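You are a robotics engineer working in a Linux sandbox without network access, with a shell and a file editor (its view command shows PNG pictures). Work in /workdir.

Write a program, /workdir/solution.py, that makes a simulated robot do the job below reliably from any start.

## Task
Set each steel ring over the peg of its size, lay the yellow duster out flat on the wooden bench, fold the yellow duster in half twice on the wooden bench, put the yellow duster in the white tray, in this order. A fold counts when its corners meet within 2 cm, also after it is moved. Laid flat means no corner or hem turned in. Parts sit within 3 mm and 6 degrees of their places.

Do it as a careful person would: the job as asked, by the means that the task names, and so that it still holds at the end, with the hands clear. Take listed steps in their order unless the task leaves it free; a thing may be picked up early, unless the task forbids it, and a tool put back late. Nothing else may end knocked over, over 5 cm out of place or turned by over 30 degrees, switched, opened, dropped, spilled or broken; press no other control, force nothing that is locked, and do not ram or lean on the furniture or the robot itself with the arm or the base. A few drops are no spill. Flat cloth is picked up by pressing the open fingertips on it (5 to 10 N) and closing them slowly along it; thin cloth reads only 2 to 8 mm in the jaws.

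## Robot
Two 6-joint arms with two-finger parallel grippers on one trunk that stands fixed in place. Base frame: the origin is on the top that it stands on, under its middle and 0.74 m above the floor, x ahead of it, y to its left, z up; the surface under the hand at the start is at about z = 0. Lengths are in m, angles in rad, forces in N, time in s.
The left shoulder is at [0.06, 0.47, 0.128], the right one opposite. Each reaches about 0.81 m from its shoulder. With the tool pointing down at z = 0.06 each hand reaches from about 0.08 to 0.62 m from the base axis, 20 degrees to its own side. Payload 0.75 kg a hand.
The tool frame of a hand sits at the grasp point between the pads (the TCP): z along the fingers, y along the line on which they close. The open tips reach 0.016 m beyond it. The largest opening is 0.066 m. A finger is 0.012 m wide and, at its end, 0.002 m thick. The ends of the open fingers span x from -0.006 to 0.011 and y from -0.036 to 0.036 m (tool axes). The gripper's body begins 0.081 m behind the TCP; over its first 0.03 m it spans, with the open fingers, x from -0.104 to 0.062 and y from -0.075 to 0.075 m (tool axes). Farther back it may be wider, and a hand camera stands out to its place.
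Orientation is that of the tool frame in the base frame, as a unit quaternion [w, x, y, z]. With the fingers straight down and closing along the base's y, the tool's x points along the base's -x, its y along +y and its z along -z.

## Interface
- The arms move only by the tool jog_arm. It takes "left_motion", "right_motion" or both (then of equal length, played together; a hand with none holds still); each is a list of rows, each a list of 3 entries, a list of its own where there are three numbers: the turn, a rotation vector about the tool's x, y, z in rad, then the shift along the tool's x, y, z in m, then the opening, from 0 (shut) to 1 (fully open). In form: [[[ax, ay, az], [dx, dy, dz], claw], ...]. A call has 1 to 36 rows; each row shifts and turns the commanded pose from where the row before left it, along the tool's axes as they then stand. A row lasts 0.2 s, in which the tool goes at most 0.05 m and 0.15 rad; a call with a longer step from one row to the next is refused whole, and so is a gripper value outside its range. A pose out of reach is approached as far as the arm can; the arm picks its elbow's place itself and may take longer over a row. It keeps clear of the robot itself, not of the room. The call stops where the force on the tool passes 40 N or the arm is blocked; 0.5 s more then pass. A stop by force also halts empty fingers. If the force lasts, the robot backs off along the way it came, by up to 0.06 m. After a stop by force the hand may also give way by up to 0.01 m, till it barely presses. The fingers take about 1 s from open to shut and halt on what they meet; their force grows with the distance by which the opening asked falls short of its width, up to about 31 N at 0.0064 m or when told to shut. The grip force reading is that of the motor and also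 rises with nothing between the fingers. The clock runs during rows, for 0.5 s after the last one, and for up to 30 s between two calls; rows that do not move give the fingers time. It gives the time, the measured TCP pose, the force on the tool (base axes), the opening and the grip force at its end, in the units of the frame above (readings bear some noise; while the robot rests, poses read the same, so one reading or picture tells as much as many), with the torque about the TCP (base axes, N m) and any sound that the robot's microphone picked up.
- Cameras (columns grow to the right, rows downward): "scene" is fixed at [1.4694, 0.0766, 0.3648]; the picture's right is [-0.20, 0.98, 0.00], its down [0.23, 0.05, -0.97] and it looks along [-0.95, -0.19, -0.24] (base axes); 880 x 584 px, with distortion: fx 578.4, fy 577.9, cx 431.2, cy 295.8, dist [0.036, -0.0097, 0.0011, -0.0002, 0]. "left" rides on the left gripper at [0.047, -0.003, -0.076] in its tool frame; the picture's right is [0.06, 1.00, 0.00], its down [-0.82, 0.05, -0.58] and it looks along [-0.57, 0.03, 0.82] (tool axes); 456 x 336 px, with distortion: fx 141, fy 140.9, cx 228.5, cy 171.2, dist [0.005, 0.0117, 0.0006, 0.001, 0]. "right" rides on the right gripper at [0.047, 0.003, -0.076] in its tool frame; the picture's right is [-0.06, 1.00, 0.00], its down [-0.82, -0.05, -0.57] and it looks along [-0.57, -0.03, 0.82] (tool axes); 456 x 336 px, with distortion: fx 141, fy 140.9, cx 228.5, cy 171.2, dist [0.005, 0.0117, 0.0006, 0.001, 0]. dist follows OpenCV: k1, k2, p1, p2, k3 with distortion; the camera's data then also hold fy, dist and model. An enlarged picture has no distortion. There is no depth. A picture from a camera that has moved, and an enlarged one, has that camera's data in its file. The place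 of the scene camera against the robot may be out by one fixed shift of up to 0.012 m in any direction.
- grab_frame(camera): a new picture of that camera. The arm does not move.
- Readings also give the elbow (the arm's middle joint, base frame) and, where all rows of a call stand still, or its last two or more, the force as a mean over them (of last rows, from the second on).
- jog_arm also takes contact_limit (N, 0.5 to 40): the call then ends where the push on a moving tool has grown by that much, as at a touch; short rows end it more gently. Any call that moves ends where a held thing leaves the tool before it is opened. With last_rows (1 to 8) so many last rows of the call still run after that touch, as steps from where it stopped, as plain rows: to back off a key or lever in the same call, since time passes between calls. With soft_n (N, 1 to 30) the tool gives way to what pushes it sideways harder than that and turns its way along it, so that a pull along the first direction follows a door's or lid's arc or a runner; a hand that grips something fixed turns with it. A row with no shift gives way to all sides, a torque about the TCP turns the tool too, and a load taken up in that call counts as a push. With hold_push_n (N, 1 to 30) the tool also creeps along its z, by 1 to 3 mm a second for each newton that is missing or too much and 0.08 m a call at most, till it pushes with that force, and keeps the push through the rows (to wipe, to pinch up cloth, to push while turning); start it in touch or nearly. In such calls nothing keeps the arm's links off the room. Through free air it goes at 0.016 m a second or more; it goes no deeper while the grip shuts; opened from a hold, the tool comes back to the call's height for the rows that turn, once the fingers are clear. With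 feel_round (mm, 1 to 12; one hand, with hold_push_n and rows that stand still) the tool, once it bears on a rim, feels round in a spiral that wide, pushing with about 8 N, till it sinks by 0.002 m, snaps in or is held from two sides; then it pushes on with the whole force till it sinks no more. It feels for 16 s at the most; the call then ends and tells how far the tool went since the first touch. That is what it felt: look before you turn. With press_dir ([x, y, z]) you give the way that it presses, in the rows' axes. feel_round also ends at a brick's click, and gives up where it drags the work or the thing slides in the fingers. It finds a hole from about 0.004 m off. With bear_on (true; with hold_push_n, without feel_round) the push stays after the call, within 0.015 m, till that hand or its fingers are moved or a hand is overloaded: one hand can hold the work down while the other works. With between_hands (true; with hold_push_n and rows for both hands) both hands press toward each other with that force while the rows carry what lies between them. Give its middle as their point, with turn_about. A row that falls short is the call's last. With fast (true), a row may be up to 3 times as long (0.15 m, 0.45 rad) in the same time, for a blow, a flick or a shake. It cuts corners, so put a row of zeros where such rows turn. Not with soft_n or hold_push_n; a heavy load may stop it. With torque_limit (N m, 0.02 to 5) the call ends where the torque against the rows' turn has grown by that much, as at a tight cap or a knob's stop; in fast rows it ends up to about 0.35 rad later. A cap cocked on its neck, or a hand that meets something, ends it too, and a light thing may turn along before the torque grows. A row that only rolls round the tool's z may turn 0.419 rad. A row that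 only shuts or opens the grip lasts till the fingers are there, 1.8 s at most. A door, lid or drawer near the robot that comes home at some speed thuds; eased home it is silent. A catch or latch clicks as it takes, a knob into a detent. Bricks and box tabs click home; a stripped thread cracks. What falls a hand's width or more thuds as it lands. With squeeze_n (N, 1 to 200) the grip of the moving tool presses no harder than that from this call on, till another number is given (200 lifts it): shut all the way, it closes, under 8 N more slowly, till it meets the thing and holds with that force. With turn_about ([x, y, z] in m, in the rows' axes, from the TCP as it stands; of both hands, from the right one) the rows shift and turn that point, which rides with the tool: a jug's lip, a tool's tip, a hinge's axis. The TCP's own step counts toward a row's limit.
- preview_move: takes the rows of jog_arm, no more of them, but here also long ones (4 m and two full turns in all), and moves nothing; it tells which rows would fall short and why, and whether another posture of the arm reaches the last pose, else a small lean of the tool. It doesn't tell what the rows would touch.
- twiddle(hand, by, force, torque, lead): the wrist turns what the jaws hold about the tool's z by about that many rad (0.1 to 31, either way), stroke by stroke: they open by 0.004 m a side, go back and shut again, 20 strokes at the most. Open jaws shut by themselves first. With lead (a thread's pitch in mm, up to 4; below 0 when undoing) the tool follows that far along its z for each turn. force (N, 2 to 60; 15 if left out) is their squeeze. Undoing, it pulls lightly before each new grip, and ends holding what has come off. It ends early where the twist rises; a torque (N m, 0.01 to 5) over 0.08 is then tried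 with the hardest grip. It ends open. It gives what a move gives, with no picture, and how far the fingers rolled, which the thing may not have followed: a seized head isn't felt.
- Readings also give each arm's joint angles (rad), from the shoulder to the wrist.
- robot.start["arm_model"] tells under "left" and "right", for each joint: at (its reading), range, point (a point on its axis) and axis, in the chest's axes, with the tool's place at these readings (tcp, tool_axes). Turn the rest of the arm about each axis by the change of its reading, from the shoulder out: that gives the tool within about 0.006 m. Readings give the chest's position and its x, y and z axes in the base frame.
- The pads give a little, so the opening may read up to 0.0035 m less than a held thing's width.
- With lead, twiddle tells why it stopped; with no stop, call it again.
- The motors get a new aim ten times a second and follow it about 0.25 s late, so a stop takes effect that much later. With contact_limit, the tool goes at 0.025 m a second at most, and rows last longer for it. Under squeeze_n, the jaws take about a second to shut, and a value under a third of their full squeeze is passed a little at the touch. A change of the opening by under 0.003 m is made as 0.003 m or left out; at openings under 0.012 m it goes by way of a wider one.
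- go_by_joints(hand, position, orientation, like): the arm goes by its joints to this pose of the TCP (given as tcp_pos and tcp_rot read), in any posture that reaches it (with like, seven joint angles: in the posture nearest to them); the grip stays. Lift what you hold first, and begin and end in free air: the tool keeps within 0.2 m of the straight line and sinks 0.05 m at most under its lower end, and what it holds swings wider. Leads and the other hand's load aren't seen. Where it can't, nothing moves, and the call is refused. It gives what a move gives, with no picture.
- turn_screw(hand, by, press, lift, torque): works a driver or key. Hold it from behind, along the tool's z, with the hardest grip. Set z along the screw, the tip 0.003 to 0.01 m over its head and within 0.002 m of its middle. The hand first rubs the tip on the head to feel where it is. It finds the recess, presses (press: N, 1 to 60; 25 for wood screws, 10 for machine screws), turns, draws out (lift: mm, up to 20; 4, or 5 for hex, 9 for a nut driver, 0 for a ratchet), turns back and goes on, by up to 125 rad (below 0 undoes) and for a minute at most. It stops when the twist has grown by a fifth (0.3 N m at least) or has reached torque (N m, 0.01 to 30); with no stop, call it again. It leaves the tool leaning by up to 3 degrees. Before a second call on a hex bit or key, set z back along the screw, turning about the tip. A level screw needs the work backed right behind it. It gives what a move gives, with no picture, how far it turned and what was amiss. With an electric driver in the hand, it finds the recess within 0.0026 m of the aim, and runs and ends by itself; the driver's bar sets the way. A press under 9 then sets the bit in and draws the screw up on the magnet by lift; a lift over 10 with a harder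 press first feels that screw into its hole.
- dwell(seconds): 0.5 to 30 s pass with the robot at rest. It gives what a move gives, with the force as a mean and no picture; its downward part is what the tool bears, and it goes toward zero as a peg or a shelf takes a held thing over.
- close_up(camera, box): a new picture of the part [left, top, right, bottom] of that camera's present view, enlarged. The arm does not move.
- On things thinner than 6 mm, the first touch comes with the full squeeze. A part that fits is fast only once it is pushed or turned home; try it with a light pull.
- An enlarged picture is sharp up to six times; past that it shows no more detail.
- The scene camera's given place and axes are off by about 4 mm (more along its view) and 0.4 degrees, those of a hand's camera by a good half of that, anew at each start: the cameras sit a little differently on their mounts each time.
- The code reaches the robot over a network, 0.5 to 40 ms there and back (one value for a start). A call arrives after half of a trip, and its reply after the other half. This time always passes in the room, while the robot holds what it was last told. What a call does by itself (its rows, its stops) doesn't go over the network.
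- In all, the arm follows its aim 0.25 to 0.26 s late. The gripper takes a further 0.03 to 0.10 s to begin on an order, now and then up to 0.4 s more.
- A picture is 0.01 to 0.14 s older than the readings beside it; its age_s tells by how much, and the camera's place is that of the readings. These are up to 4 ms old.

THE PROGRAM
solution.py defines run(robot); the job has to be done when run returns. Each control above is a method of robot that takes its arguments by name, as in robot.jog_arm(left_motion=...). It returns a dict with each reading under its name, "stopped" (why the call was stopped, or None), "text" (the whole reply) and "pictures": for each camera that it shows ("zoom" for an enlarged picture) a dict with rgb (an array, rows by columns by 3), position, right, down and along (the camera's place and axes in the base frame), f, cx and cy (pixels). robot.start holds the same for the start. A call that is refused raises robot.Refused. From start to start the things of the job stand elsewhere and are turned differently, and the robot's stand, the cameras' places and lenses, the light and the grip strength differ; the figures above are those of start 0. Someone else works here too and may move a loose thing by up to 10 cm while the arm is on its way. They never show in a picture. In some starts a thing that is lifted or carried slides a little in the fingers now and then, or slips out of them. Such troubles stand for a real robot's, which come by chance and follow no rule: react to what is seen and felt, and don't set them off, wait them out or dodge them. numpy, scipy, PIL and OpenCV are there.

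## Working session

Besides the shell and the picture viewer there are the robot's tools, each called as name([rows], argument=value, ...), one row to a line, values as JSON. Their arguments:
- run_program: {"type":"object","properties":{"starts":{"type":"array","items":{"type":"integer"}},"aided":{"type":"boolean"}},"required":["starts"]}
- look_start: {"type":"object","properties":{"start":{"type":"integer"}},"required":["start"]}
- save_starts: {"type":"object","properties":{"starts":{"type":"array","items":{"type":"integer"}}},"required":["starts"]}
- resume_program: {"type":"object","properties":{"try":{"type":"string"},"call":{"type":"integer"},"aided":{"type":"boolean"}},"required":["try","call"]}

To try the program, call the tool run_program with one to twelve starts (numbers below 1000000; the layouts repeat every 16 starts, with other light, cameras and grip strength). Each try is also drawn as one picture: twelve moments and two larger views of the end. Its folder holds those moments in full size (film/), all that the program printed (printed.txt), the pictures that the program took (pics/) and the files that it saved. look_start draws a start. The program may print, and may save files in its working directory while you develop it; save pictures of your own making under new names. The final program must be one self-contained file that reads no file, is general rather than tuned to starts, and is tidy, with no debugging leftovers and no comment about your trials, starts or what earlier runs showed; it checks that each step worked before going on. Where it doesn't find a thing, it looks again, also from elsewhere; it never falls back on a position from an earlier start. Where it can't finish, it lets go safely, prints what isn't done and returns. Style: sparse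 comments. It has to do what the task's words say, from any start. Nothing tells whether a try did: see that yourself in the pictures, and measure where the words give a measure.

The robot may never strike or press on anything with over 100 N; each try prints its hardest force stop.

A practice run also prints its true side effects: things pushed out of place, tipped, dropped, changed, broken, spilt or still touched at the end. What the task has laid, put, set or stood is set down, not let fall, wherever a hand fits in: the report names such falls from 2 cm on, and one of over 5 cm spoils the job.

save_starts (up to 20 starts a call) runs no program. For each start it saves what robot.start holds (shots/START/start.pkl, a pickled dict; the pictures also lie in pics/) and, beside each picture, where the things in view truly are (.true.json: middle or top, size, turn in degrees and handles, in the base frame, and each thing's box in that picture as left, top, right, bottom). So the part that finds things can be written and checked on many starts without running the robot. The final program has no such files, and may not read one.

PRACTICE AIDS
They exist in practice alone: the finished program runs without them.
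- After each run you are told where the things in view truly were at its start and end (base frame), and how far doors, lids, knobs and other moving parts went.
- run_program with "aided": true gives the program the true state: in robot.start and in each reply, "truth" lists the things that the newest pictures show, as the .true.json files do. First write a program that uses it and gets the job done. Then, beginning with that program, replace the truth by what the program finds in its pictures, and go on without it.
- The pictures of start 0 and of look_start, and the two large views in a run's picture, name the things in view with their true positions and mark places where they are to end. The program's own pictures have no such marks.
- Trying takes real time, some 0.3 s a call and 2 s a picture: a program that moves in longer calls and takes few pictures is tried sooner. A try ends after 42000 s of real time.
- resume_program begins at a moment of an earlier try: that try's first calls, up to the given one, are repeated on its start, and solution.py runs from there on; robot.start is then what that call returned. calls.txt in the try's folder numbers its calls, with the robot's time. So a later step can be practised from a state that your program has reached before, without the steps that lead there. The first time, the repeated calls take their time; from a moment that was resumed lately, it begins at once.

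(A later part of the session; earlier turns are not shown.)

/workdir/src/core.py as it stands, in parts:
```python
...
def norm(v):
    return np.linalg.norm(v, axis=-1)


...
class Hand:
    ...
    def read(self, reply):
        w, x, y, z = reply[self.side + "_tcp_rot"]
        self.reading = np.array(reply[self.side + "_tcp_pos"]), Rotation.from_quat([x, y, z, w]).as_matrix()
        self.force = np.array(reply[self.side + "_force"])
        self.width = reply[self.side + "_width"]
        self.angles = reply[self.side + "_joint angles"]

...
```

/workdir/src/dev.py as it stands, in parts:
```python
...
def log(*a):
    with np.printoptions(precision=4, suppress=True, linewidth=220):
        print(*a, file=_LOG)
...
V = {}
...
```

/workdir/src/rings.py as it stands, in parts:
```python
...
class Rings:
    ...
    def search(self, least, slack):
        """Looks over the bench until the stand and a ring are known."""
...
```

View /tmp/a.png

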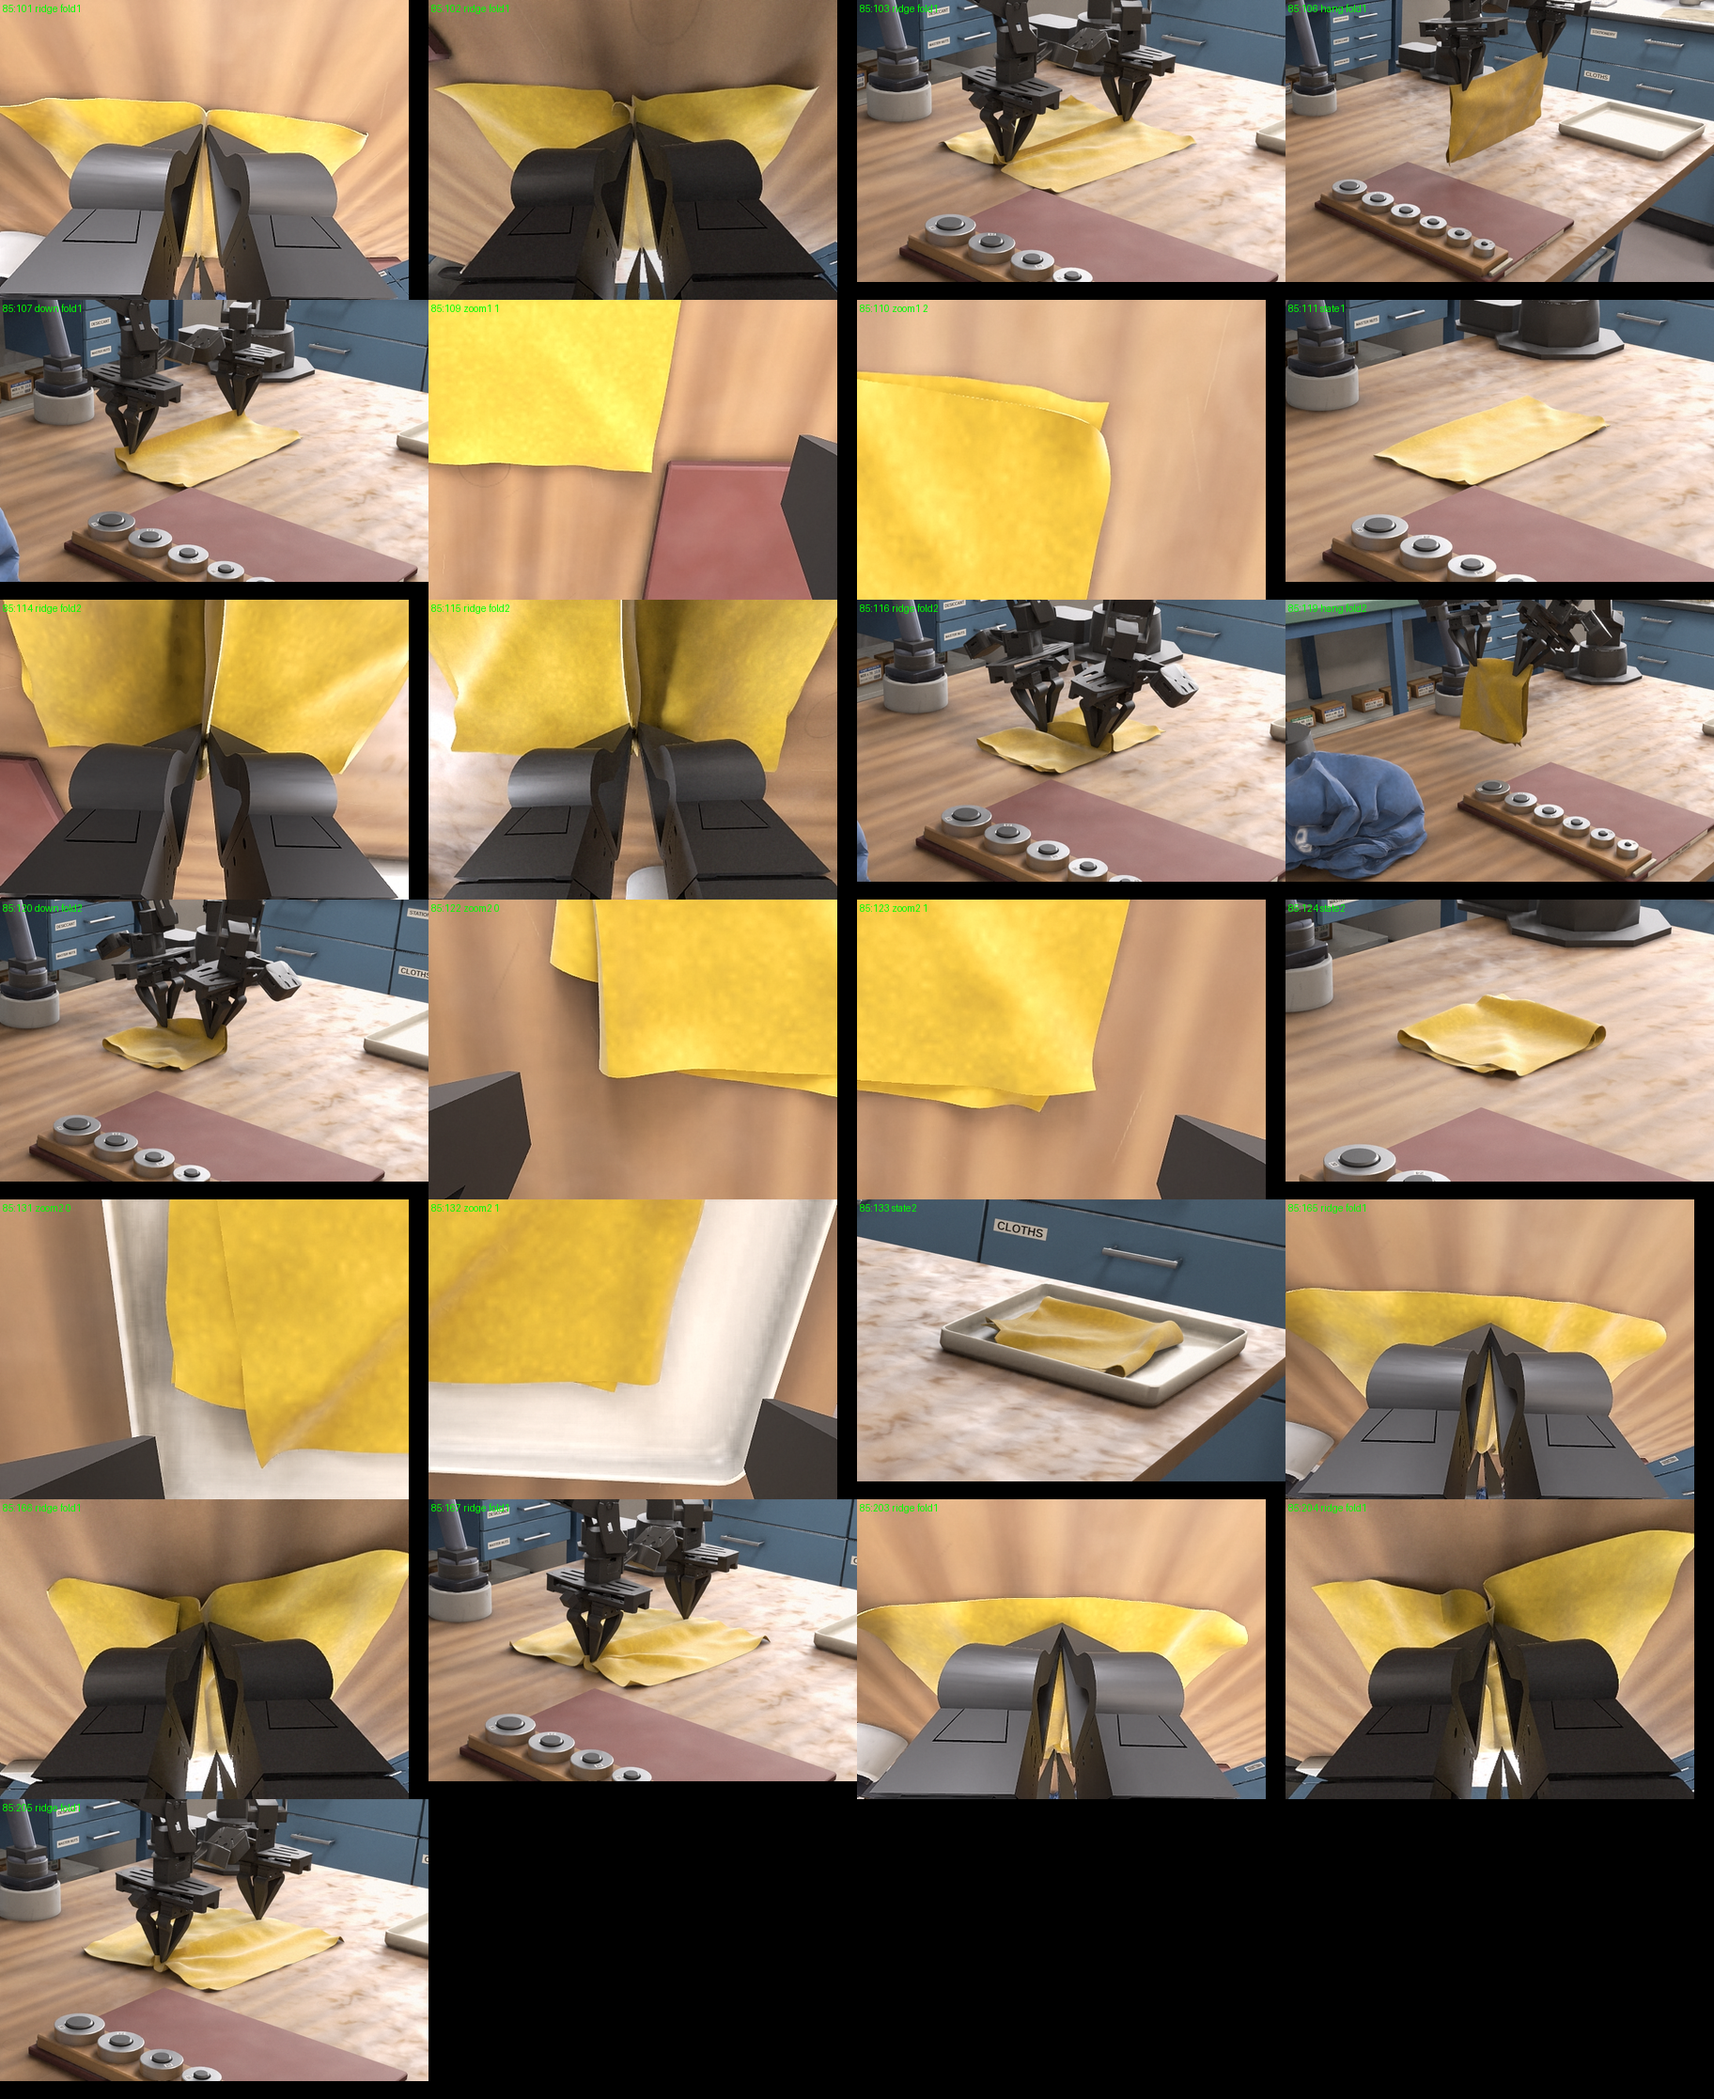

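```bash
cd /workdir; cat > exp/ridge2.py <<'E'
import re,sys,numpy as np
np.set_printoptions(linewidth=200)
for d in sys.argv[1:]:
    L=open(d+'/log.txt').read().split('\n'); V={}
    for i,l in enumerate(L):
        if l.startswith('V '): V=eval(l[2:])
        if l.startswith('DUSTER'): last=np.array(eval(re.search(r'own (\[\[.*?\]\])',l)[1]))
        if l.startswith('RIDGE') and 'after' in l:
            rest=[]
            for m in L[i+1:]:
                if m.startswith('TROUBLE'): break
                if m.startswith(('DUSTER','DOWN')): rest.append(m)
                if m.startswith('DUSTER sheet'): break
            if not any('sheet' in m for m in rest): continue
            m=re.match(r'RIDGE (\w+) (\w+) along (\[.*?\]) across (\[.*?\]) gap (\d+)',l); al,ac=np.array(eval(m[3])),np.array(eval(m[4]))
            o=np.lexsort((np.sign(ac),np.sign(al)))
            print(d[-2:],m[1],V['down1'],'open',V['open'+m[1][-1]],'z0',last[o,2],'along',al[o],'across',ac[o],'gap',m[5])
            for r in rest:
                if r.startswith('DUSTER'):
                    c=np.array(eval(re.search(r'own (\[\[.*?\]\])',r)[1]))[o]
                    if m[1]=='fold1': print('    ',r.split()[1][:4],c[0]-c[1],c[2]-c[3],'   ',c.tolist())
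                    else: print('    ',r.split()[1][:4],(c-c.mean(0).round().astype(int)).tolist())
E
python3 exp/ridge2.py runs/025_start*
```

```text
80 fold1 long open 0.044 z0 [ 1 11 12 10] along [-141 -129  143  148] across [-125  119 -125  127] gap 251
     hang [ 8 -9 -7] [26 -6 -6]     [[458, -83, 35], [450, -74, 42], [472, 196, 44], [446, 202, 50]]
     down [ 17 -17   0] [  7 -10  13]     [[351, -93, 1], [334, -76, 1], [358, 188, 14], [351, 198, 1]]
     shee [ 15 -18   0] [  5 -10  14]     [[349, -94, 1], [334, -76, 1], [356, 187, 15], [351, 197, 1]]
80 fold2 long open 0.052 z0 [ 1  1  1 15] along [67 50 49 52] across [-129 -115  127  115] gap 97
     hang [[72, 6, 15], [-31, -11, -21], [-108, -2, -21], [67, 8, 25]]
     down [[114, 17, 0], [-90, -35, 0], [-114, -26, 1], [89, 42, 0]]
     shee [[114, 17, -1], [-90, -35, -1], [-114, -26, 1], [89, 42, -1]]
80 fold1 long open 0.044 z0 [14  1  8 13] along [-124 -161  159  120] across [-115  122 -114  131] gap 242
     hang [28 30 13] [10 33 20]     [[487, -75, 48], [459, -105, 35], [449, 206, 59], [439, 173, 39]]
     down [-12  31  13] [-6 34  6]     [[340, -78, 16], [352, -109, 3], [339, 203, 7], [345, 169, 1]]
     shee [-11  32  13] [-15  37   6]     [[340, -75, 16], [351, -107, 3], [328, 208, 7], [343, 171, 1]]
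80 fold2 long open 0.052 z0 [ 3 16  1  7] along [55 46 65 52] across [-138 -103  102  136] gap 97
     hang [[-18, -8, -26], [8, -31, 28], [-6, 3, -6], [18, 36, 4]]
     down [[-22, -12, 9], [6, 17, 4], [-13, -9, -2], [27, 6, -13]]
     shee [[-22, -13, 8], [5, 15, 5], [-12, -10, -2], [28, 6, -13]]
81 fold1 long open 0.066 z0 [ 1  9  1 13] along [-142 -157  150  133] across [-125  102 -117  103] gap 252
     hang [26 14 -4] [18 17 -6]     [[473, -88, 35], [447, -102, 39], [462, 200, 47], [444, 183, 53]]
     down [11 14  0] [15 21  0]     [[345, -96, 1], [334, -110, 1], [348, 194, 1], [333, 173, 1]]
     shee [ 9 14  1] [14 21  0]     [[343, -97, 2], [334, -111, 1], [346, 193, 1], [332, 172, 1]]
85 fold1 long open 0.056 z0 [12  4  1 13] along [-164 -150  126  137] across [-117  116 -130  123] gap 243
     hang [14 -9 -1] [  5 -11   4]     [[461, -106, 27], [447, -97, 28], [458, 177, 41], [453, 188, 37]]
     down [ 4 -8  8] [  3 -12   0]     [[355, -109, 13], [351, -101, 5], [355, 173, 1], [352, 185, 1]]
     shee [ 3 -8  8] [  1 -11   0]     [[353, -108, 13], [350, -100, 5], [353, 175, 1], [352, 186, 1]]
85 fold2 long open 0.066 z0 [13  5  1  1] along [65 53 78 82] across [-117 -122  125  106] gap 98
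     hang [[18, -21, 13], [-7, -4, -7], [-7, 13, -12], [-5, 10, 5]]
     down [[20, -3, 5], [-1, -14, 3], [-6, -6, -4], [-12, 23, -3]]
     shee [[20, -3, 5], [-1, -14, 3], [-6, -6, -4], [-12, 23, -3]]
87 fold1 topple open 0.044 z0 [1 1 1 7] along [-143 -160  141  127] across [-123  105 -133  122] gap 224
     hang [ 9 25  6] [11  6 -1]     [[485, -85, 50], [476, -110, 44], [478, 183, 33], [467, 177, 34]]
     down [ 1 20 -2] [ 4 10  8]     [[353, -85, 2], [352, -105, 4], [360, 191, 13], [356, 181, 5]]
     shee [ 2 20 -2] [4 9 7]     [[353, -88, 2], [351, -108, 4], [357, 187, 14], [353, 178, 7]]
87 fold2 topple open 0.066 z0 [ 2  4 14  7] along [91 94 79 76] across [ -95 -110  117  111] gap 98
     hang [[12, -17, 16], [15, -1, -7], [-15, 13, -8], [-14, 4, -2]]
     down [[10, 5, 0], [12, -9, -1], [-8, 2, 0], [-12, 0, 2]]
     shee [[10, 4, 0], [12, -8, -1], [-8, 4, 0], [-13, 2, 2]]
88 fold1 topple open 0.066 z0 [1 1 3 9] along [-144 -156  133  124] across [ -82  112 -135  119] gap 230
     hang [-6 16 23] [ 12   9 -10]     [[463, -87, 62], [469, -103, 39], [454, 182, 33], [442, 173, 43]]
     down [-16  23  -2] [19 14  1]     [[313, -92, 2], [329, -115, 4], [359, 179, 2], [340, 165, 1]]
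     shee [-17  20  -1] [16 16  2]     [[311, -96, 2], [328, -116, 3], [356, 180, 3], [340, 164, 1]]
90 fold1 long open 0.044 z0 [ 1 16  1 10] along [-126 -151  154  132] across [-112  131 -130  125] gap 240
     hang [18 14 11] [18 20 -7]     [[468, -83, 39], [450, -97, 28], [467, 201, 34], [449, 181, 41]]
     down [-2 14 -6] [20 26  0]     [[349, -88, 2], [351, -102, 8], [361, 195, 1], [341, 169, 1]]
     shee [-2 13 -6] [21 27  0]     [[348, -88, 2], [350, -101, 8], [362, 196, 1], [341, 169, 1]]
90 fold1 long open 0.044 z0 [13 11  1 12] along [-155 -135  131  145] across [-125  124 -127  124] gap 238
     hang [ 33 -13  -4] [  8 -15   0]     [[481, -98, 30], [448, -85, 34], [458, 180, 41], [450, 195, 41]]
     down [ 22 -14  16] [  8 -12   0]     [[354, -101, 17], [332, -87, 1], [358, 178, 1], [350, 190, 1]]
     shee [ 17 -15  15] [  6 -10   2]     [[348, -101, 16], [331, -86, 1], [356, 181, 3], [350, 191, 1]]
90 fold1 long open 0.044 z0 [ 7 13  1  1] along [-160 -139  120  151] across [-126  129 -125  115] gap 241
     hang [ 31 -17   1] [  0 -26 -13]     [[482, -111, 46], [451, -94, 45], [446, 165, 38], [446, 191, 51]]
     down [  5 -13   5] [ 22 -30  -2]     [[356, -110, 6], [351, -97, 1], [359, 168, 1], [337, 198, 3]]
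     shee [  4 -13   5] [ 21 -30  -2]     [[355, -110, 6], [351, -97, 1], [358, 168, 1], [337, 198, 3]]
93 fold1 topple open 0.066 z0 [11 10  1 10] along [-150 -122  140  162] across [-109  113 -112  113] gap 247
     hang [ 19 -31   1] [  2 -26  -1]     [[453, -92, 33], [434, -61, 32], [455, 191, 47], [453, 217, 48]]
     down [  2 -32  10] [  8 -23  -1]     [[346, -96, 11], [344, -64, 1], [344, 187, 1], [336, 210, 2]]
     shee [ -5 -34   7] [  6 -21  -1]     [[338, -99, 8], [343, -65, 1], [339, 189, 1], [333, 210, 2]]
93 fold2 topple open 0.066 z0 [8 1 2 1] along [44 53 58 63] across [-124  -98  140  110] gap 90
     hang [[22, -30, 6], [-20, 2, 2], [-26, 33, -23], [22, -7, 15]]
     down [[15, -4, 10], [-2, -11, -3], [-22, -7, -3], [10, 21, -2]]
     shee [[15, -4, 10], [-2, -11, -3], [-22, -7, -3], [10, 21, -2]]
```

```bash
cd /workdir; cat > exp/shear.py <<'E'
import re,sys,numpy as np
np.set_printoptions(linewidth=200)
for d in sys.argv[1:]:
    out=d[-2:]+' '; step=''
    for l in open(d+'/log.txt'):
        if l.startswith('PINCH'): step=l.split()[1][:2]
        if l.startswith('IRON'): step='ir'
        if l.startswith('DUSTER sheet'):
            o=float(l.split()[3]); c=np.array(eval(re.search(r'own (\[\[.*?\]\])',l)[1]),float)
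            if o>0.9:
                k=np.argsort(np.arctan2(*(c-c.mean(0))[:,1::-1].T)); p=c[k]
                u=(p[1]-p[0]+p[2]-p[3])[:2]/2; v=(p[3]-p[0]+p[2]-p[1])[:2]/2
                u2=(c[1]-c[0]+c[2]-c[3])[:2]/2; v2=(c[3]-c[0]+c[2]-c[1])[:2]/2
                out+=f" {step}:{o:.2f} sh{u@v/np.linalg.norm(v):.0f}/m{u2@v2/np.linalg.norm(v2):.0f}"
            else: out+=f' {step}:-'
    print(out)
E
python3 exp/shear.py runs/025_start* runs/023_start* | cut -c1-420
```

```text
80  :- fi:- ap:- pa:0.96 sh-14/m-14 pa:0.98 sh-8/m8 fo:- fo:- mi:- ap:0.97 sh32/m33 fo:- fo:- st:-
81  :- ap:0.97 sh20/m20 ir:0.97 sh12/m12 fo:- fo:- fo:- mi:- tr:- pa:- pa:- pa:- pa:- pa:- fi:-
82  :- tr:- ap:0.98 sh13/m13 fo:- pa:0.98 sh-15/m14 pa:0.98 sh14/m14 fo:- pa:0.97 sh20/m20 ir:0.97 sh14/m14 fo:- pa:0.98 sh18/m17 ir:0.97 sh14/m14 fo:- pa:0.98 sh16/m17 ir:0.98 sh21/m20 fo:- pa:0.98 sh-17/m17 ir:0.98 sh-13/m13 fo:- pa:0.98 sh29/m29
83  :- fi:- fi:- ap:0.98 sh18/m17 ir:0.98 sh12/m11 fo:- pa:0.98 sh-2/m2 fo:- pa:0.99 sh9/m9 fo:- pa:0.98 sh-25/m25 fo:- pa:0.98 sh-21/m21 ir:0.98 sh-19/m19 fo:- pa:0.99 sh-21/m22 ir:0.98 sh-23/m23 ap:0.95 sh35/m34 ir:0.95 sh21/m22
84  :- ap:0.99 sh16/m16 ir:0.99 sh13/m13 fo:- pa:0.99 sh-4/m4 fo:- pa:0.99 sh11/m11 ir:1.00 sh5/m5 fo:- pa:1.00 sh1/m-1 fo:- pa:0.99 sh16/m16 ir:0.99 sh4/m4 fo:- pa:1.00 sh-5/m5 fo:- pa:1.00 sh16/m16 ir:1.00 sh7/m7 fo:- pa:1.00 sh-6/m6 fo:- pa:1.00 sh26/m26 ir:1.00 sh18/m19 fo:-
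85  :- ap:0.93 sh25/m25 ir:0.93 sh20/m20 pa:0.97 sh-16/m16 ir:0.97 sh-10/m10 fo:- fo:- st:- mi:- pa:- pa:0.97 sh11/m11 ir:0.97 sh-0/m-0 fo:- pa:- pa:0.98 sh10/m10 ir:0.97 sh2/m2 fo:- pa:0.97 sh7/m7
86  :- ap:0.97 sh5/m5 ir:0.97 sh6/m6 fo:- pa:0.97 sh-11/m11 pa:0.99 sh21/m21 fo:- pa:0.96 sh19/m19 ir:0.96 sh17/m17 fo:- pa:0.98 sh23/m23 ir:0.98 sh20/m20 fo:- pa:0.98 sh22/m22 ir:0.97 sh24/m24 pa:0.96 sh-24/m24 ir:0.96 sh-20/m20 fo:- pa:0.97 sh-13/m13 fo:- pa:0.95 sh13/m13
87  :- ap:0.97 sh-14/m14 fo:- pa:0.98 sh19/m18 ir:0.98 sh13/m13 fo:- pa:0.98 sh17/m17 ir:0.98 sh12/m12 fo:- pa:0.98 sh11/m11 ir:0.98 sh8/m8 fo:- fo:- st:- mi:- ap:-
88  :- ap:0.94 sh3/m3 ir:0.94 sh6/m6 pa:0.98 sh-15/m15 fo:- pa:0.98 sh20/m20 fo:- fo:- fo:- mi:- fi:- ap:- pa:0.94 sh-33/m33 ir:0.93 sh-28/m29 pa:0.97 sh-20/m20 fo:- pa:0.98 sh-15/m14 ir:0.97 sh-14/m14 fo:-
89  :- tr:- ap:- fi:- ap:- ap:-
90  :- ap:0.96 sh34/m34 ir:0.95 sh31/m31 fo:- fo:- fo:- mi:- ap:- pa:0.97 sh-9/m9 fo:- fo:- fo:- mi:- ap:0.99 sh-19/m19 ir:0.97 sh-21/m21 fo:- fo:- fo:- mi:-
93  :- ap:0.95 sh19/m19 ir:0.95 sh9/m9 pa:0.98 sh-20/m20 fo:- fo:- st:- mi:- ap:- ap:-
64  :- tr:- ap:- pa:- ap:0.95 sh29/m29 ir:0.95 sh31/m31 ir:0.95 sh30/m30 pa:0.99 sh-28/m28 ir:0.98 sh-18/m18 ir:0.98 sh-18/m18 fo:- fo:- fo:- fo:- st:- mi:- fi:- fi:- pa:- pa:0.95 sh-40/m40 ir:0.94 sh-21/m21 ir:0.94 sh-21/m21 pa:0.95 sh-10/m10 ir:0.93 sh-15/m15 ir:0.93 sh-16/m16 fo:- fo:- fo:- fo:-
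67  :- ap:- ap:0.97 sh20/m19 ir:0.97 sh11/m11 fo:- fo:- fo:- mi:- ap:- pa:0.96 sh-22/m22 ir:0.94 sh-18/m18 ir:0.94 sh-19/m19 fo:- fo:- fo:- fo:- st:- mi:- ap:0.93 sh-50/m51 ir:0.95 sh-13/m13 ir:0.94 sh-14/m14 pa:0.97 sh-14/m13
69  :- fi:- ap:0.98 sh-14/m14 ir:0.97 sh-10/m10 fo:- fo:- fo:- fo:- st:- mi:- ap:0.93 sh8/m-8 ir:0.95 sh-10/m10 fo:- fo:- fo:- fo:- st:-
70  :- ap:- ap:0.98 sh-21/m21 ir:0.98 sh-6/m6 fo:- fo:- fo:- mi:- ap:- pa:- ap:0.96 sh26/m26 ir:0.95 sh16/m16 fo:- fo:- fo:- fo:- st:- st:- mi:- fi:-
72  :- ap:0.97 sh19/m19 ir:0.95 sh15/m15 fo:- fo:- fo:- fo:- st:- st:- st:- mi:- ap:0.93 sh-8/m-8 ir:0.93 sh-2/m-2 ir:0.92 sh-5/m-5 pa:0.98 sh-6/m6 ir:0.95 sh-4/m4 ir:0.95 sh-3/m3 fo:- fo:- fo:- fo:- st:-
73  :- ap:0.95 sh-17/m17 ir:0.96 sh-13/m12 ir:0.96 sh-10/m10 ap:0.91 sh-22/m21 ir:0.93 sh-26/m25 ir:0.93 sh-23/m22 pa:0.98 sh4/m4 ir:0.98 sh1/m1 fo:- fo:- fo:- mi:- ap:- ap:0.95 sh-25/m25 ir:0.95 sh-16/m17 ir:0.95 sh-17/m17 fo:- fo:- fo:- fo:- st:-
74  :- ap:0.92 sh19/m19 ir:0.93 sh33/m33 ir:0.92 sh39/m39 pa:- ap:- pa:0.96 sh-20/m20 ir:0.98 sh-8/m8 ir:0.97 sh-10/m10 fo:- fo:- fo:- fo:-
75  :- ap:0.92 sh22/m22 ir:0.94 sh24/m24 ir:0.94 sh23/m23 pa:0.99 sh-22/m22 ir:0.98 sh-24/m24 ir:0.98 sh-24/m24 pa:0.98 sh-17/m17 ir:0.98 sh-22/m22 ir:0.98 sh-22/m22 fo:- fo:- fo:- fo:- st:- mi:- mi:- mi:- mi:- ap:0.98 sh0/m-0 ir:0.97 sh-3/m3 fo:- fo:- fo:- fo:- st:-
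76  :- fi:- ap:- tr:- ap:- pa:0.97 sh-43/m43 ir:0.96 sh-19/m19 ir:0.95 sh-18/m18 fo:- fo:- fo:- fo:- st:- mi:- tr:- ap:- tr:- fi:- mi:-
77  :- ap:0.97 sh19/m19 ir:0.96 sh10/m10 fo:- fo:- fo:- fo:- st:- mi:- ap:- pa:0.97 sh-50/m50 ir:0.95 sh-46/m46 ir:0.95 sh-48/m48 pa:0.97 sh-36/m36 ir:0.96 sh-45/m45 ir:0.95 sh-46/m46 pa:0.96 sh-37/m37 ir:0.95 sh-46/m46 ir:0.94 sh-47/m47 pa:0.97 sh-40/m40 ir:0.96 sh-44/m44 ir:0.95 sh-42/m42
78  :- tr:- ap:0.96 sh9/m9 ir:0.96 sh17/m17 ir:0.96 sh17/m17 pa:0.97 sh20/m20 ir:0.96 sh24/m24 ir:0.96 sh24/m24 pa:0.97 sh24/m24 ir:0.97 sh18/m18 ir:0.97 sh18/m18 fo:- fo:- fo:- fo:- st:- mi:- ap:0.92 sh24/m-22 ir:0.95 sh-24/m24 ir:0.95 sh-23/m24 pa:0.92 sh30/m30 ir:0.92 sh27/m27 ir:0.91 sh25/m25 pa:- pa:0.93 sh23/m23
79  :- ap:0.98 sh-15/m16 ir:0.98 sh-9/m9 fo:- fo:- fo:- fo:- st:- mi:- ap:0.95 sh33/m33 ir:0.95 sh18/m18 fo:- fo:- fo:- fo:- st:- mi:- ap:- pa:- tr:-
```

```bash
cd /workdir; python3 exp/util.py 6 304 'over0' runs/025_start84 runs/025_start80; python3 -c "
from PIL import Image; print(Image.open('/tmp/a.png').size)"
```

```text
(1824, 1272)
```

View /tmp/a.png

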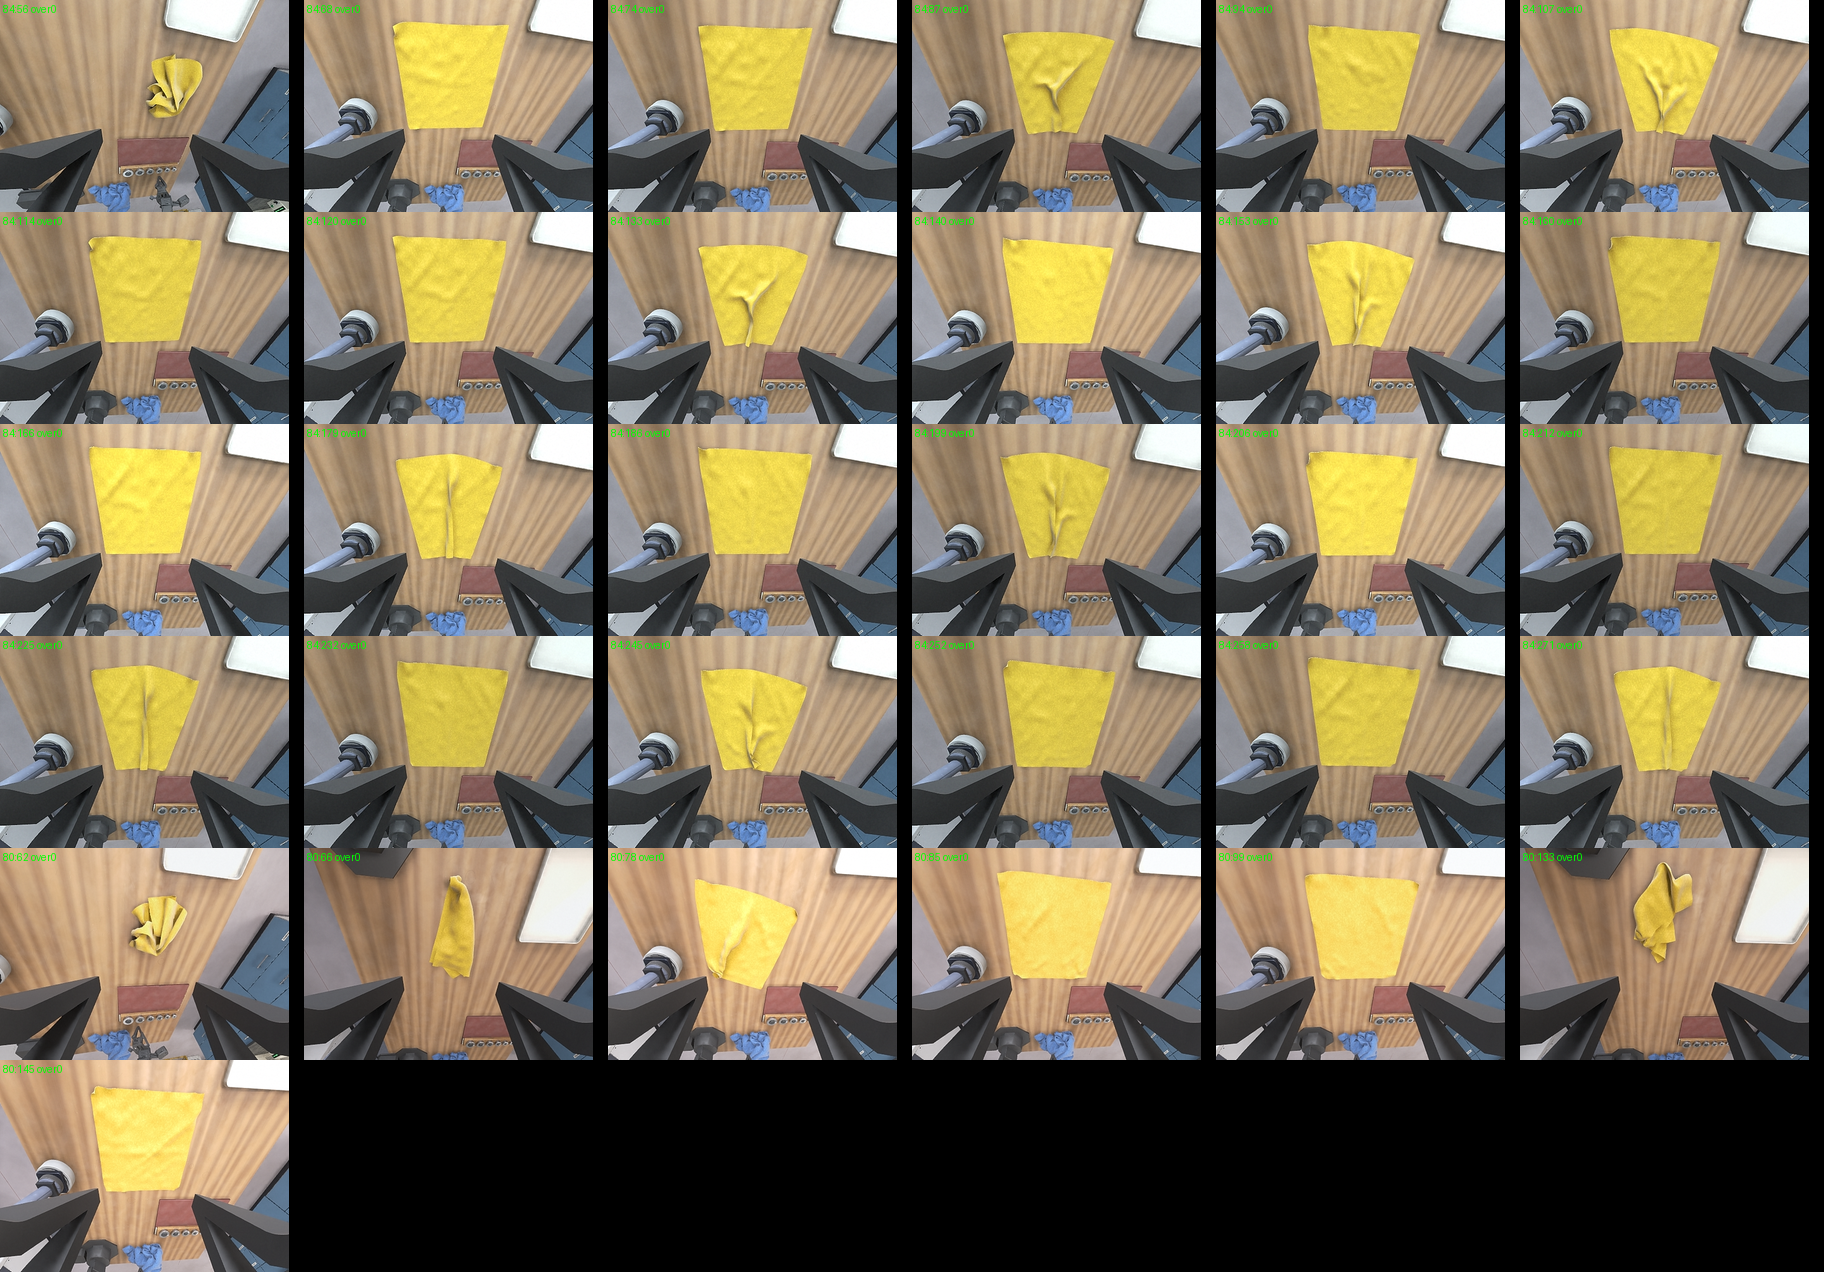

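```bash
cd /workdir; for s in 84 82 83; do echo == $s; grep -E '^(DUSTER|PINCH|IRON)' runs/025_start$s/log.txt | cut -c1-215 | grep -v fold1 | sed -n 1,42p | sed -e 's/ off .* w / w /' ; done | cut -c1-190 | head -90
```

```text
== 84
DUSTER sheet open 0.29 top 0.055 own [[541, 22, 2], [463, 101, 12], [469, 167, 1], [638, 136, 1]] sides [111  67 172 150] diag [162 179]
PINCH first left 36 step 1.3 w 1.5 OK
DUSTER trail open 0.33 top 0.061 own [[239, 9, 1], [254, 128, 8], [255, 389, 52], [216, 112, 4]] sides [120 265 284 106] diag [384  41]
PINCH trail right 33 step 1.3 w 1.5 OK
DUSTER hang trail open 0.28 top 0.277 own [[475, -93, 260], [540, 101, 72], [470, 278, 262], [495, 2, 192]] sides [278 269 286 119] diag [371 162]
DUSTER apex open 0.5 top 0.043 own [[174, -99, 43], [382, 86, 1], [165, 272, 1], [239, -2, 3]] sides [282 286 284 123] diag [373 168]
PINCH apex left 33 step 1.3 w 1.7 OK
DUSTER hang apex open 0.12 top 0.362 own [[553, -52, 330], [560, 221, 349], [554, 240, 68], [568, -29, 60]] sides [274 282 269 271] diag [392 382]
DUSTER down apex open 0.95 top 0.034 own [[183, -45, 32], [176, 201, 31], [437, 249, 1], [441, -42, 3]] sides [246 267 291 260] diag [390 361]
DUSTER sheet open 0.99 top 0.012 own [[154, -59, 2], [149, 225, 10], [437, 249, 1], [441, -42, 3]] sides [284 289 291 288] diag [418 396]
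IRON left [138. 231.] off [ 1.  -0.8 -0.2] roll 1/-35 tilt 0.00 F 6.8 [ 3.8 -6.3  6.8]
DUSTER sheet open 0.99 top 0.009 own [[154, -59, 2], [148, 231, 7], [437, 249, 1], [441, -42, 3]] sides [290 290 291 288] diag [418 400]
DUSTER sheet open 0.85 top 0.032 own [[192, -71, 1], [148, 218, 7], [442, 231, 1], [386, -58, 3]] sides [292 294 294 194] diag [392 364]
PINCH pair left 33 step 1.3 w 1.5 OK
PINCH pair right 33 step 1.3 w 1.5 OK
DUSTER hang pair open 0.17 top 0.358 own [[592, -40, 49], [598, 246, 72], [555, 229, 342], [556, -50, 337]] sides [287 274 279 290] diag [399 400]
DUSTER down pair open 0.96 top 0.036 own [[451, -62, 1], [443, 231, 3], [184, 208, 36], [175, -38, 34]] sides [293 262 246 279] diag [381 381]
DUSTER sheet open 0.99 top 0.008 own [[451, -62, 1], [443, 231, 3], [158, 228, 1], [160, -60, 1]] sides [293 285 288 291] diag [412 406]
DUSTER sheet open 0.85 top 0.029 own [[393, -82, 1], [444, 206, 4], [154, 217, 1], [200, -72, 1]] sides [292 290 293 193] diag [383 370]
PINCH pair left 33 step 1.3 w 1.5 OK
PINCH pair right 33 step 1.3 w 1.5 OK
DUSTER hang pair open 0.15 top 0.363 own [[550, -53, 331], [559, 217, 355], [570, 245, 73], [572, -30, 57]] sides [271 284 275 276] diag [395 387]
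DUSTER down pair open 0.94 top 0.035 own [[183, -44, 35], [172, 194, 35], [429, 240, 1], [443, -50, 1]] sides [238 263 290 262] diag [377 366]
DUSTER sheet open 0.99 top 0.015 own [[150, -65, 3], [147, 215, 15], [429, 240, 1], [442, -51, 1]] sides [280 283 291 292] diag [413 397]
IRON left [137. 224.] off [ 1.7 -0.8 -0.1] roll 1/-35 tilt 0.00 F 6.1 [ 2.6 -6.1  6.7]
DUSTER sheet open 1.0 top 0.008 own [[150, -64, 2], [145, 226, 4], [429, 240, 1], [442, -51, 1]] sides [290 284 291 292] diag [413 406]
DUSTER sheet open 0.84 top 0.04 own [[191, -80, 3], [144, 206, 3], [433, 216, 1], [385, -72, 1]] sides [290 289 292 194] diag [382 368]
PINCH pair left 33 step 1.3 w 1.5 OK
PINCH pair right 33 step 1.3 w 1.5 OK
DUSTER hang pair open 0.18 top 0.359 own [[608, -43, 55], [594, 238, 72], [552, 228, 343], [553, -51, 333]] sides [282 274 279 284] diag [399 392]
DUSTER down pair open 0.97 top 0.036 own [[447, -62, 1], [439, 228, 1], [185, 210, 33], [181, -43, 36]] sides [290 257 253 269] diag [379 376]
DUSTER sheet open 1.0 top 0.009 own [[444, -64, 1], [439, 226, 1], [152, 226, 3], [149, -68, 3]] sides [290 287 294 295] diag [412 413]
DUSTER sheet open 0.85 top 0.029 own [[392, -87, 1], [437, 200, 1], [152, 207, 2], [193, -85, 3]] sides [291 285 295 199] diag [380 375]
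PINCH pair left 33 step 1.3 w 2.1 OK
PINCH pair right 33 step 1.3 w 1.8 OK
DUSTER hang pair open 0.13 top 0.364 own [[554, -48, 327], [560, 213, 342], [607, 256, 80], [571, -16, 48]] sides [261 270 276 281] diag [395 373]
DUSTER down pair open 0.96 top 0.036 own [[183, -44, 30], [178, 201, 21], [428, 243, 2], [444, -50, 1]] sides [245 254 293 263] diag [378 366]
DUSTER sheet open 0.99 top 0.018 own [[147, -64, 1], [156, 216, 18], [427, 241, 2], [442, -52, 1]] sides [281 273 293 295] diag [414 392]
IRON left [134. 226.] off [1.2 0.3 0. ] roll 1/-35 tilt 0.00 F 5.0 [ 3.3 -4.9  8.1]
DUSTER sheet open 0.99 top 0.011 own [[147, -63, 1], [146, 229, 11], [427, 241, 2], [442, -52, 1]] sides [292 281 293 295] diag [413 408]
DUSTER sheet open 0.85 top 0.022 own [[192, -79, 1], [145, 210, 10], [427, 220, 2], [391, -72, 1]] sides [293 282 294 199] diag [380 374]
PINCH pair left 33 step 1.3 w 1.5 OK
== 82
DUSTER sheet open 0.26 top 0.049 own [[504, 70, 1], [430, 158, 1], [437, 196, 2], [581, 165, 1]] sides [115  39 147 122] diag [143 151]
PINCH first left 36 step 1.3 w 2.1 OK
DUSTER trail open 0.37 top 0.05 own [[378, 77, 5], [214, 211, 1], [258, 366, 40], [225, 200, 1]] sides [212 166 174 196] diag [315  16]
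PINCH trail right 33 step 1.3 w 1.5 OK
DUSTER hang trail open 0.21 top 0.296 own [[520, -63, 291], [487, 80, 99], [513, 234, 290], [473, 87, 74]] sides [242 247 264 268] diag [297  29]
DUSTER apex open 0.48 top 0.055 own [[192, -61, 39], [310, 77, 11], [139, 250, 1], [291, 92, 1]] sides [184 243 219 186] diag [318  26]
DUSTER sheet open 0.5 top 0.033 own [[167, -110, 33], [310, 77, 11], [139, 250, 1], [291, 92, 1]] sides [236 243 219 239] diag [363  26]
PINCH first left 36 step 1.3 w 0.0 FAIL
PINCH first left 40 step 1.3 w 1.5 OK
DUSTER trail open 0.33 top 0.061 own [[259, 387, 52], [216, 107, 18], [239, 10, 14], [223, 129, 10]] sides [285 100 120 264] diag [379  24]
PINCH trail right 33 step 1.3 w 1.5 OK
DUSTER hang trail open 0.25 top 0.279 own [[478, 275, 261], [525, 72, 86], [500, -95, 276], [535, 106, 67]] sides [272 254 292 264] diag [371  40]
DUSTER apex open 0.52 top 0.049 own [[166, 271, 1], [349, 57, 3], [196, -95, 49], [374, 87, 2]] sides [282 221 259 278] diag [370  39]
PINCH apex left 33 step 1.3 w 1.5 OK
DUSTER hang apex open 0.12 top 0.356 own [[569, 236, 63], [567, -48, 67], [563, -43, 351], [563, 209, 336]] sides [284 284 252 274] diag [401 372]
DUSTER down apex open 0.94 top 0.035 own [[452, 216, 1], [430, -75, 1], [163, -26, 35], [182, 205, 22]] sides [292 274 232 271] diag [378 375]
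DUSTER sheet open 0.98 top 0.011 own [[452, 216, 1], [430, -75, 1], [142, -58, 4], [166, 220, 11]] sides [292 289 279 286] diag [414 396]
DUSTER sheet open 0.85 top 0.039 own [[452, 199, 1], [390, -87, 1], [186, -88, 6], [166, 194, 11]] sides [293 204 283 286] diag [391 359]
PINCH pair left 33 step 1.3 w 1.5 OK
PINCH pair right 33 step 1.3 w 1.5 OK
DUSTER hang pair open 0.1 top 0.35 own [[566, 211, 328], [573, -38, 328], [541, -56, 58], [558, 221, 63]] sides [249 272 278 265] diag [381 371]
DUSTER down pair open 0.95 top 0.031 own [[179, 210, 17], [177, -28, 15], [431, -76, 3], [440, 213, 1]] sides [238 259 289 262] diag [381 357]
DUSTER sheet open 0.98 top 0.017 own [[155, 225, 9], [154, -49, 17], [431, -76, 3], [440, 213, 1]] sides [274 279 289 285] diag [408 388]
PINCH pair left 33 step 1.3 w 1.5 OK
PINCH pair right 33 step 1.3 w 1.8 OK
DUSTER hang pair open 0.16 top 0.349 own [[576, 217, 55], [579, -44, 72], [562, -40, 330], [562, 211, 327]] sides [262 259 251 272] diag [377 361]
DUSTER down pair open 0.95 top 0.03 own [[444, 227, 1], [436, -54, 1], [175, -35, 19], [179, 210, 18]] sides [281 262 245 266] diag [376 369]
DUSTER sheet open 0.98 top 0.011 own [[444, 227, 1], [436, -54, 1], [151, -56, 3], [165, 223, 11]] sides [281 285 279 279] diag [407 388]
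DUSTER sheet open 0.82 top 0.024 own [[445, 192, 1], [375, -79, 1], [203, -87, 3], [168, 193, 11]] sides [280 172 282 277] diag [369 342]
PINCH pair left 33 step 1.3 w 1.8 OK
PINCH pair right 33 step 1.3 w 1.5 OK
DUSTER hang pair open 0.14 top 0.348 own [[572, 237, 67], [575, -38, 66], [553, -54, 343], [559, 214, 341]] sides [275 278 268 275] diag [402 373]
DUSTER down pair open 0.89 top 0.039 own [[405, 260, 1], [435, -20, 1], [174, -34, 39], [175, 207, 33]] sides [282 264 241 238] diag [376 347]
DUSTER sheet open 0.97 top 0.011 own [[405, 260, 1], [435, -20, 1], [147, -62, 9], [136, 221, 1]] sides [282 291 283 272] diag [413 384]
IRON left [111. 229.] off [-0.5  0.3  0.9] roll -0/-35 tilt 0.00 F 9.1 [ 3.2 -5.2  6.8]
DUSTER sheet open 0.97 top 0.011 own [[405, 260, 1], [435, -20, 1], [147, -62, 9], [127, 223, 10]] sides [282 291 286 281] diag [413 392]
DUSTER sheet open 0.87 top 0.028 own [[406, 247, 1], [404, -36, 1], [197, -85, 7], [127, 194, 10]] sides [283 213 288 284] diag [392 360]
PINCH pair left 33 step 1.3 w 1.8 OK
PINCH pair right 33 step 1.3 w 1.5 OK
DUSTER hang pair open 0.13 top 0.351 own [[576, 232, 57], [583, -42, 67], [555, -56, 326], [563, 218, 337]] sides [274 261 274 281] diag [395 375]
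DUSTER down pair open 0.95 top 0.032 own [[439, 237, 1], [431, -46, 1], [182, -43, 32], [179, 210, 29]] sides [283 251 253 263] diag [381 360]
DUSTER sheet open 0.98 top 0.011 own [[439, 237, 1], [431, -46, 1], [147, -54, 6], [157, 228, 7]] sides [283 284 282 282] diag [412 388]
== 83
DUSTER sheet open 0.26 top 0.046 own [[541, 21, 1], [464, 101, 13], [480, 149, 8], [614, 119, 1]] sides [112  51 137 122] diag [142 152]
PINCH first left 36 step 1.3 w 1.6 OK
DUSTER sheet open 0.19 top 0.054 own [[183, -59, 45], [267, -121, 9], [260, -83, 1], [260, -69, 2]] sides [110  39  14  89] diag [92 53]
```

```bash
cd /workdir; sed -n '/def first_fold/,/def in_tray\|def see_tray/p' src/cloth_v2.py; sed -n '/def set_down/,/def spread/p' src/cloth_v2.py; cat exp/folds.py; python3 exp/folds.py runs/022_start* | cut -c1-260 | head -50
```

```text
    def first_fold(self, corners):
        left, right = self.body.hands
        hem = unit(corners[2].tip - corners[1].tip)
        self.folds = 0
        DEV['step'] = 'fold1'  # dev
        self.fold({left: corners[2], right: corners[1]}, {left: corners[3], right: corners[0]}, {left: -hem, right: hem}, 0.033, 0.0)
        self.spot = np.average([corner.tip for corner in corners], 0, [3, 1, 1, 3])

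    def second_fold(self, corners):
        hand = self.body.left
        DEV['step'] = 'fold2'  # dev
        self.fold({hand: corners[3]}, {hand: corners[0]}, {hand: unit(corners[2].tip - corners[3].tip)}, V['second'], V['aside'])
        self.spot = np.average([corner.tip for corner in corners], 0, [3, 3, 1, 1])

    def fold(self, corners, targets, forward, opening, aside):
        """Takes {hand: corner} over to {hand: target}, which it keeps in sight."""
        layers = 2 ** self.folds
        self.take(corners, forward, opening, layers, aside)
        starts = {hand: (hand.tips, hand.aim[3]) for hand in corners}

        def arc(share, z):
            poses = {}
            for hand, (start, yaw) in starts.items():
                end = targets[hand].beside(forward[hand], aside)
                point = start + (end.tip + self.depth[hand] * end.inward - start) * share
                poses[hand] = tips_at(hand, at(point, z), yaw + wrap(across(hand, end, forward[hand]) - yaw) * share)
            return poses

        for legs in (((0.2, 0.112), (0.43, 0.135), (0.64, 0.115)), ((0.82, 0.075), (0.92, 0.052))):
            self.follow([arc(*leg) for leg in legs], speed=0.14, hold=1)
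            for hand, target in targets.items():
                DEV['tag'] = f"mid {DEV['step']}"  # dev
                with suppress(Trouble):
                    seen = Sheet(self.body.picture(hand, target.tip, 2.0), target.tip, 0.08, 0.0015 * layers).near(target.tip, 0.04)
                    dev_tip(hand, target, seen)  # dev
                    if seen and seen.flaw < 6 and seen.inward @ target.inward > 0.8:
                        targets[hand] = Corner(seen.tip, target.edges)
        self.set_down({hand: target.beside(forward[hand], aside) for hand, target in targets.items()}, forward, 0.002 * layers)
        self.folds += 1

    def in_tray(self, points, margin):
    def set_down(self, corners, forward, z):
        """Brings the held tips low over {hand: corner}, lets them unbend and strokes them outward."""
        body = self.body
        lift, lean, end = V['release']
        poses = {hand: over(hand, corner, forward[hand], self.depth[hand] + (0.55 - 0.5 * lean) * lift, z + lift + self.floor[hand], lean)
                 for hand, corner in corners.items()}
        self.follow([{hand: moved(pose, 0.012 * UP) for hand, pose in poses.items()}], speed=0.12)
        self.follow([{hand: moved(pose, (hand.aim - hand.now)[:3]) for hand, pose in poses.items()}], speed=0.08)
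        dev_down(body, poses)  # dev
        body.move({hand: hand.aim for hand in poses}, grip=0.0125 + max(hand.width for hand in poses))
        body.move({hand: [moved(hand.aim, z * UP - run * corner.inward) for run, z in ((0.02, end - lift), (0.04, end - lift), (0.04, 0.04))]
                   for hand, corner in corners.items()}, speed=0.08)

    def spread(self, sheet):
import sys,re,ast,numpy as np
np.set_printoptions(precision=0,suppress=True,linewidth=220)
def own(l): return np.array(ast.literal_eval(re.search(r'own (\[\[.*?\]\])',l).group(1)))
def f(v): return '%d,%d,%d'%tuple(v) if len(v)==3 else '%d,%d'%tuple(v)
for run in sys.argv[1:]:
    L=open(run+'/log.txt').read().split('\n'); V=None; last=None
    for i,l in enumerate(L):
        if l.startswith('V '): V=ast.literal_eval(l[2:])
        if l.startswith('DUSTER sheet'): last=own(l)
        if l.startswith('DUSTER down fold1'):
            d=own(l); nxt=[m for m in L[i:] if m.startswith('DUSTER sheet')][:1]
            if not nxt: continue
            a=own(nxt[0])
            far=np.argsort(-last[:,0])[:2]; near=np.argsort(last[:,0])[:2]
            far=far[np.argsort(-last[far,1])]; near=near[np.argsort(-last[near,1])]
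            W=[m.split()[-2] for m in L[i-4:i] if m.startswith('DOWN')]; W=[m.split()[-1] for m in L[i-4:i] if m.startswith('DOWN')]
            print(run.split('start')[-1],V['aside'],V['wipe1'],' | '.join(f"{s} w{W[k]} slid {f((d[near[k]]-last[near[k]])[:2])} down {f(d[far[k]]-d[near[k]])} after {f(a[far[k]]-a[near[k]])}" for k,s in enumerate('LR')))Traceback (most recent call last):
  File "/workdir/exp/folds.py", line 17, in <module>
    print(run.split('start')[-1],V['aside'],V['wipe1'],' | '.join(f"{s} w{W[k]} slid {f((d[near[k]]-last[near[k]])[:2])} down {f(d[far[k]]-d[near[k]])} after {f(a[far[k]]-a[near[k]])}" for k,s in enumerate('LR')))
                                            ~^^^^^^^^^
KeyError: 'wipe1'
```

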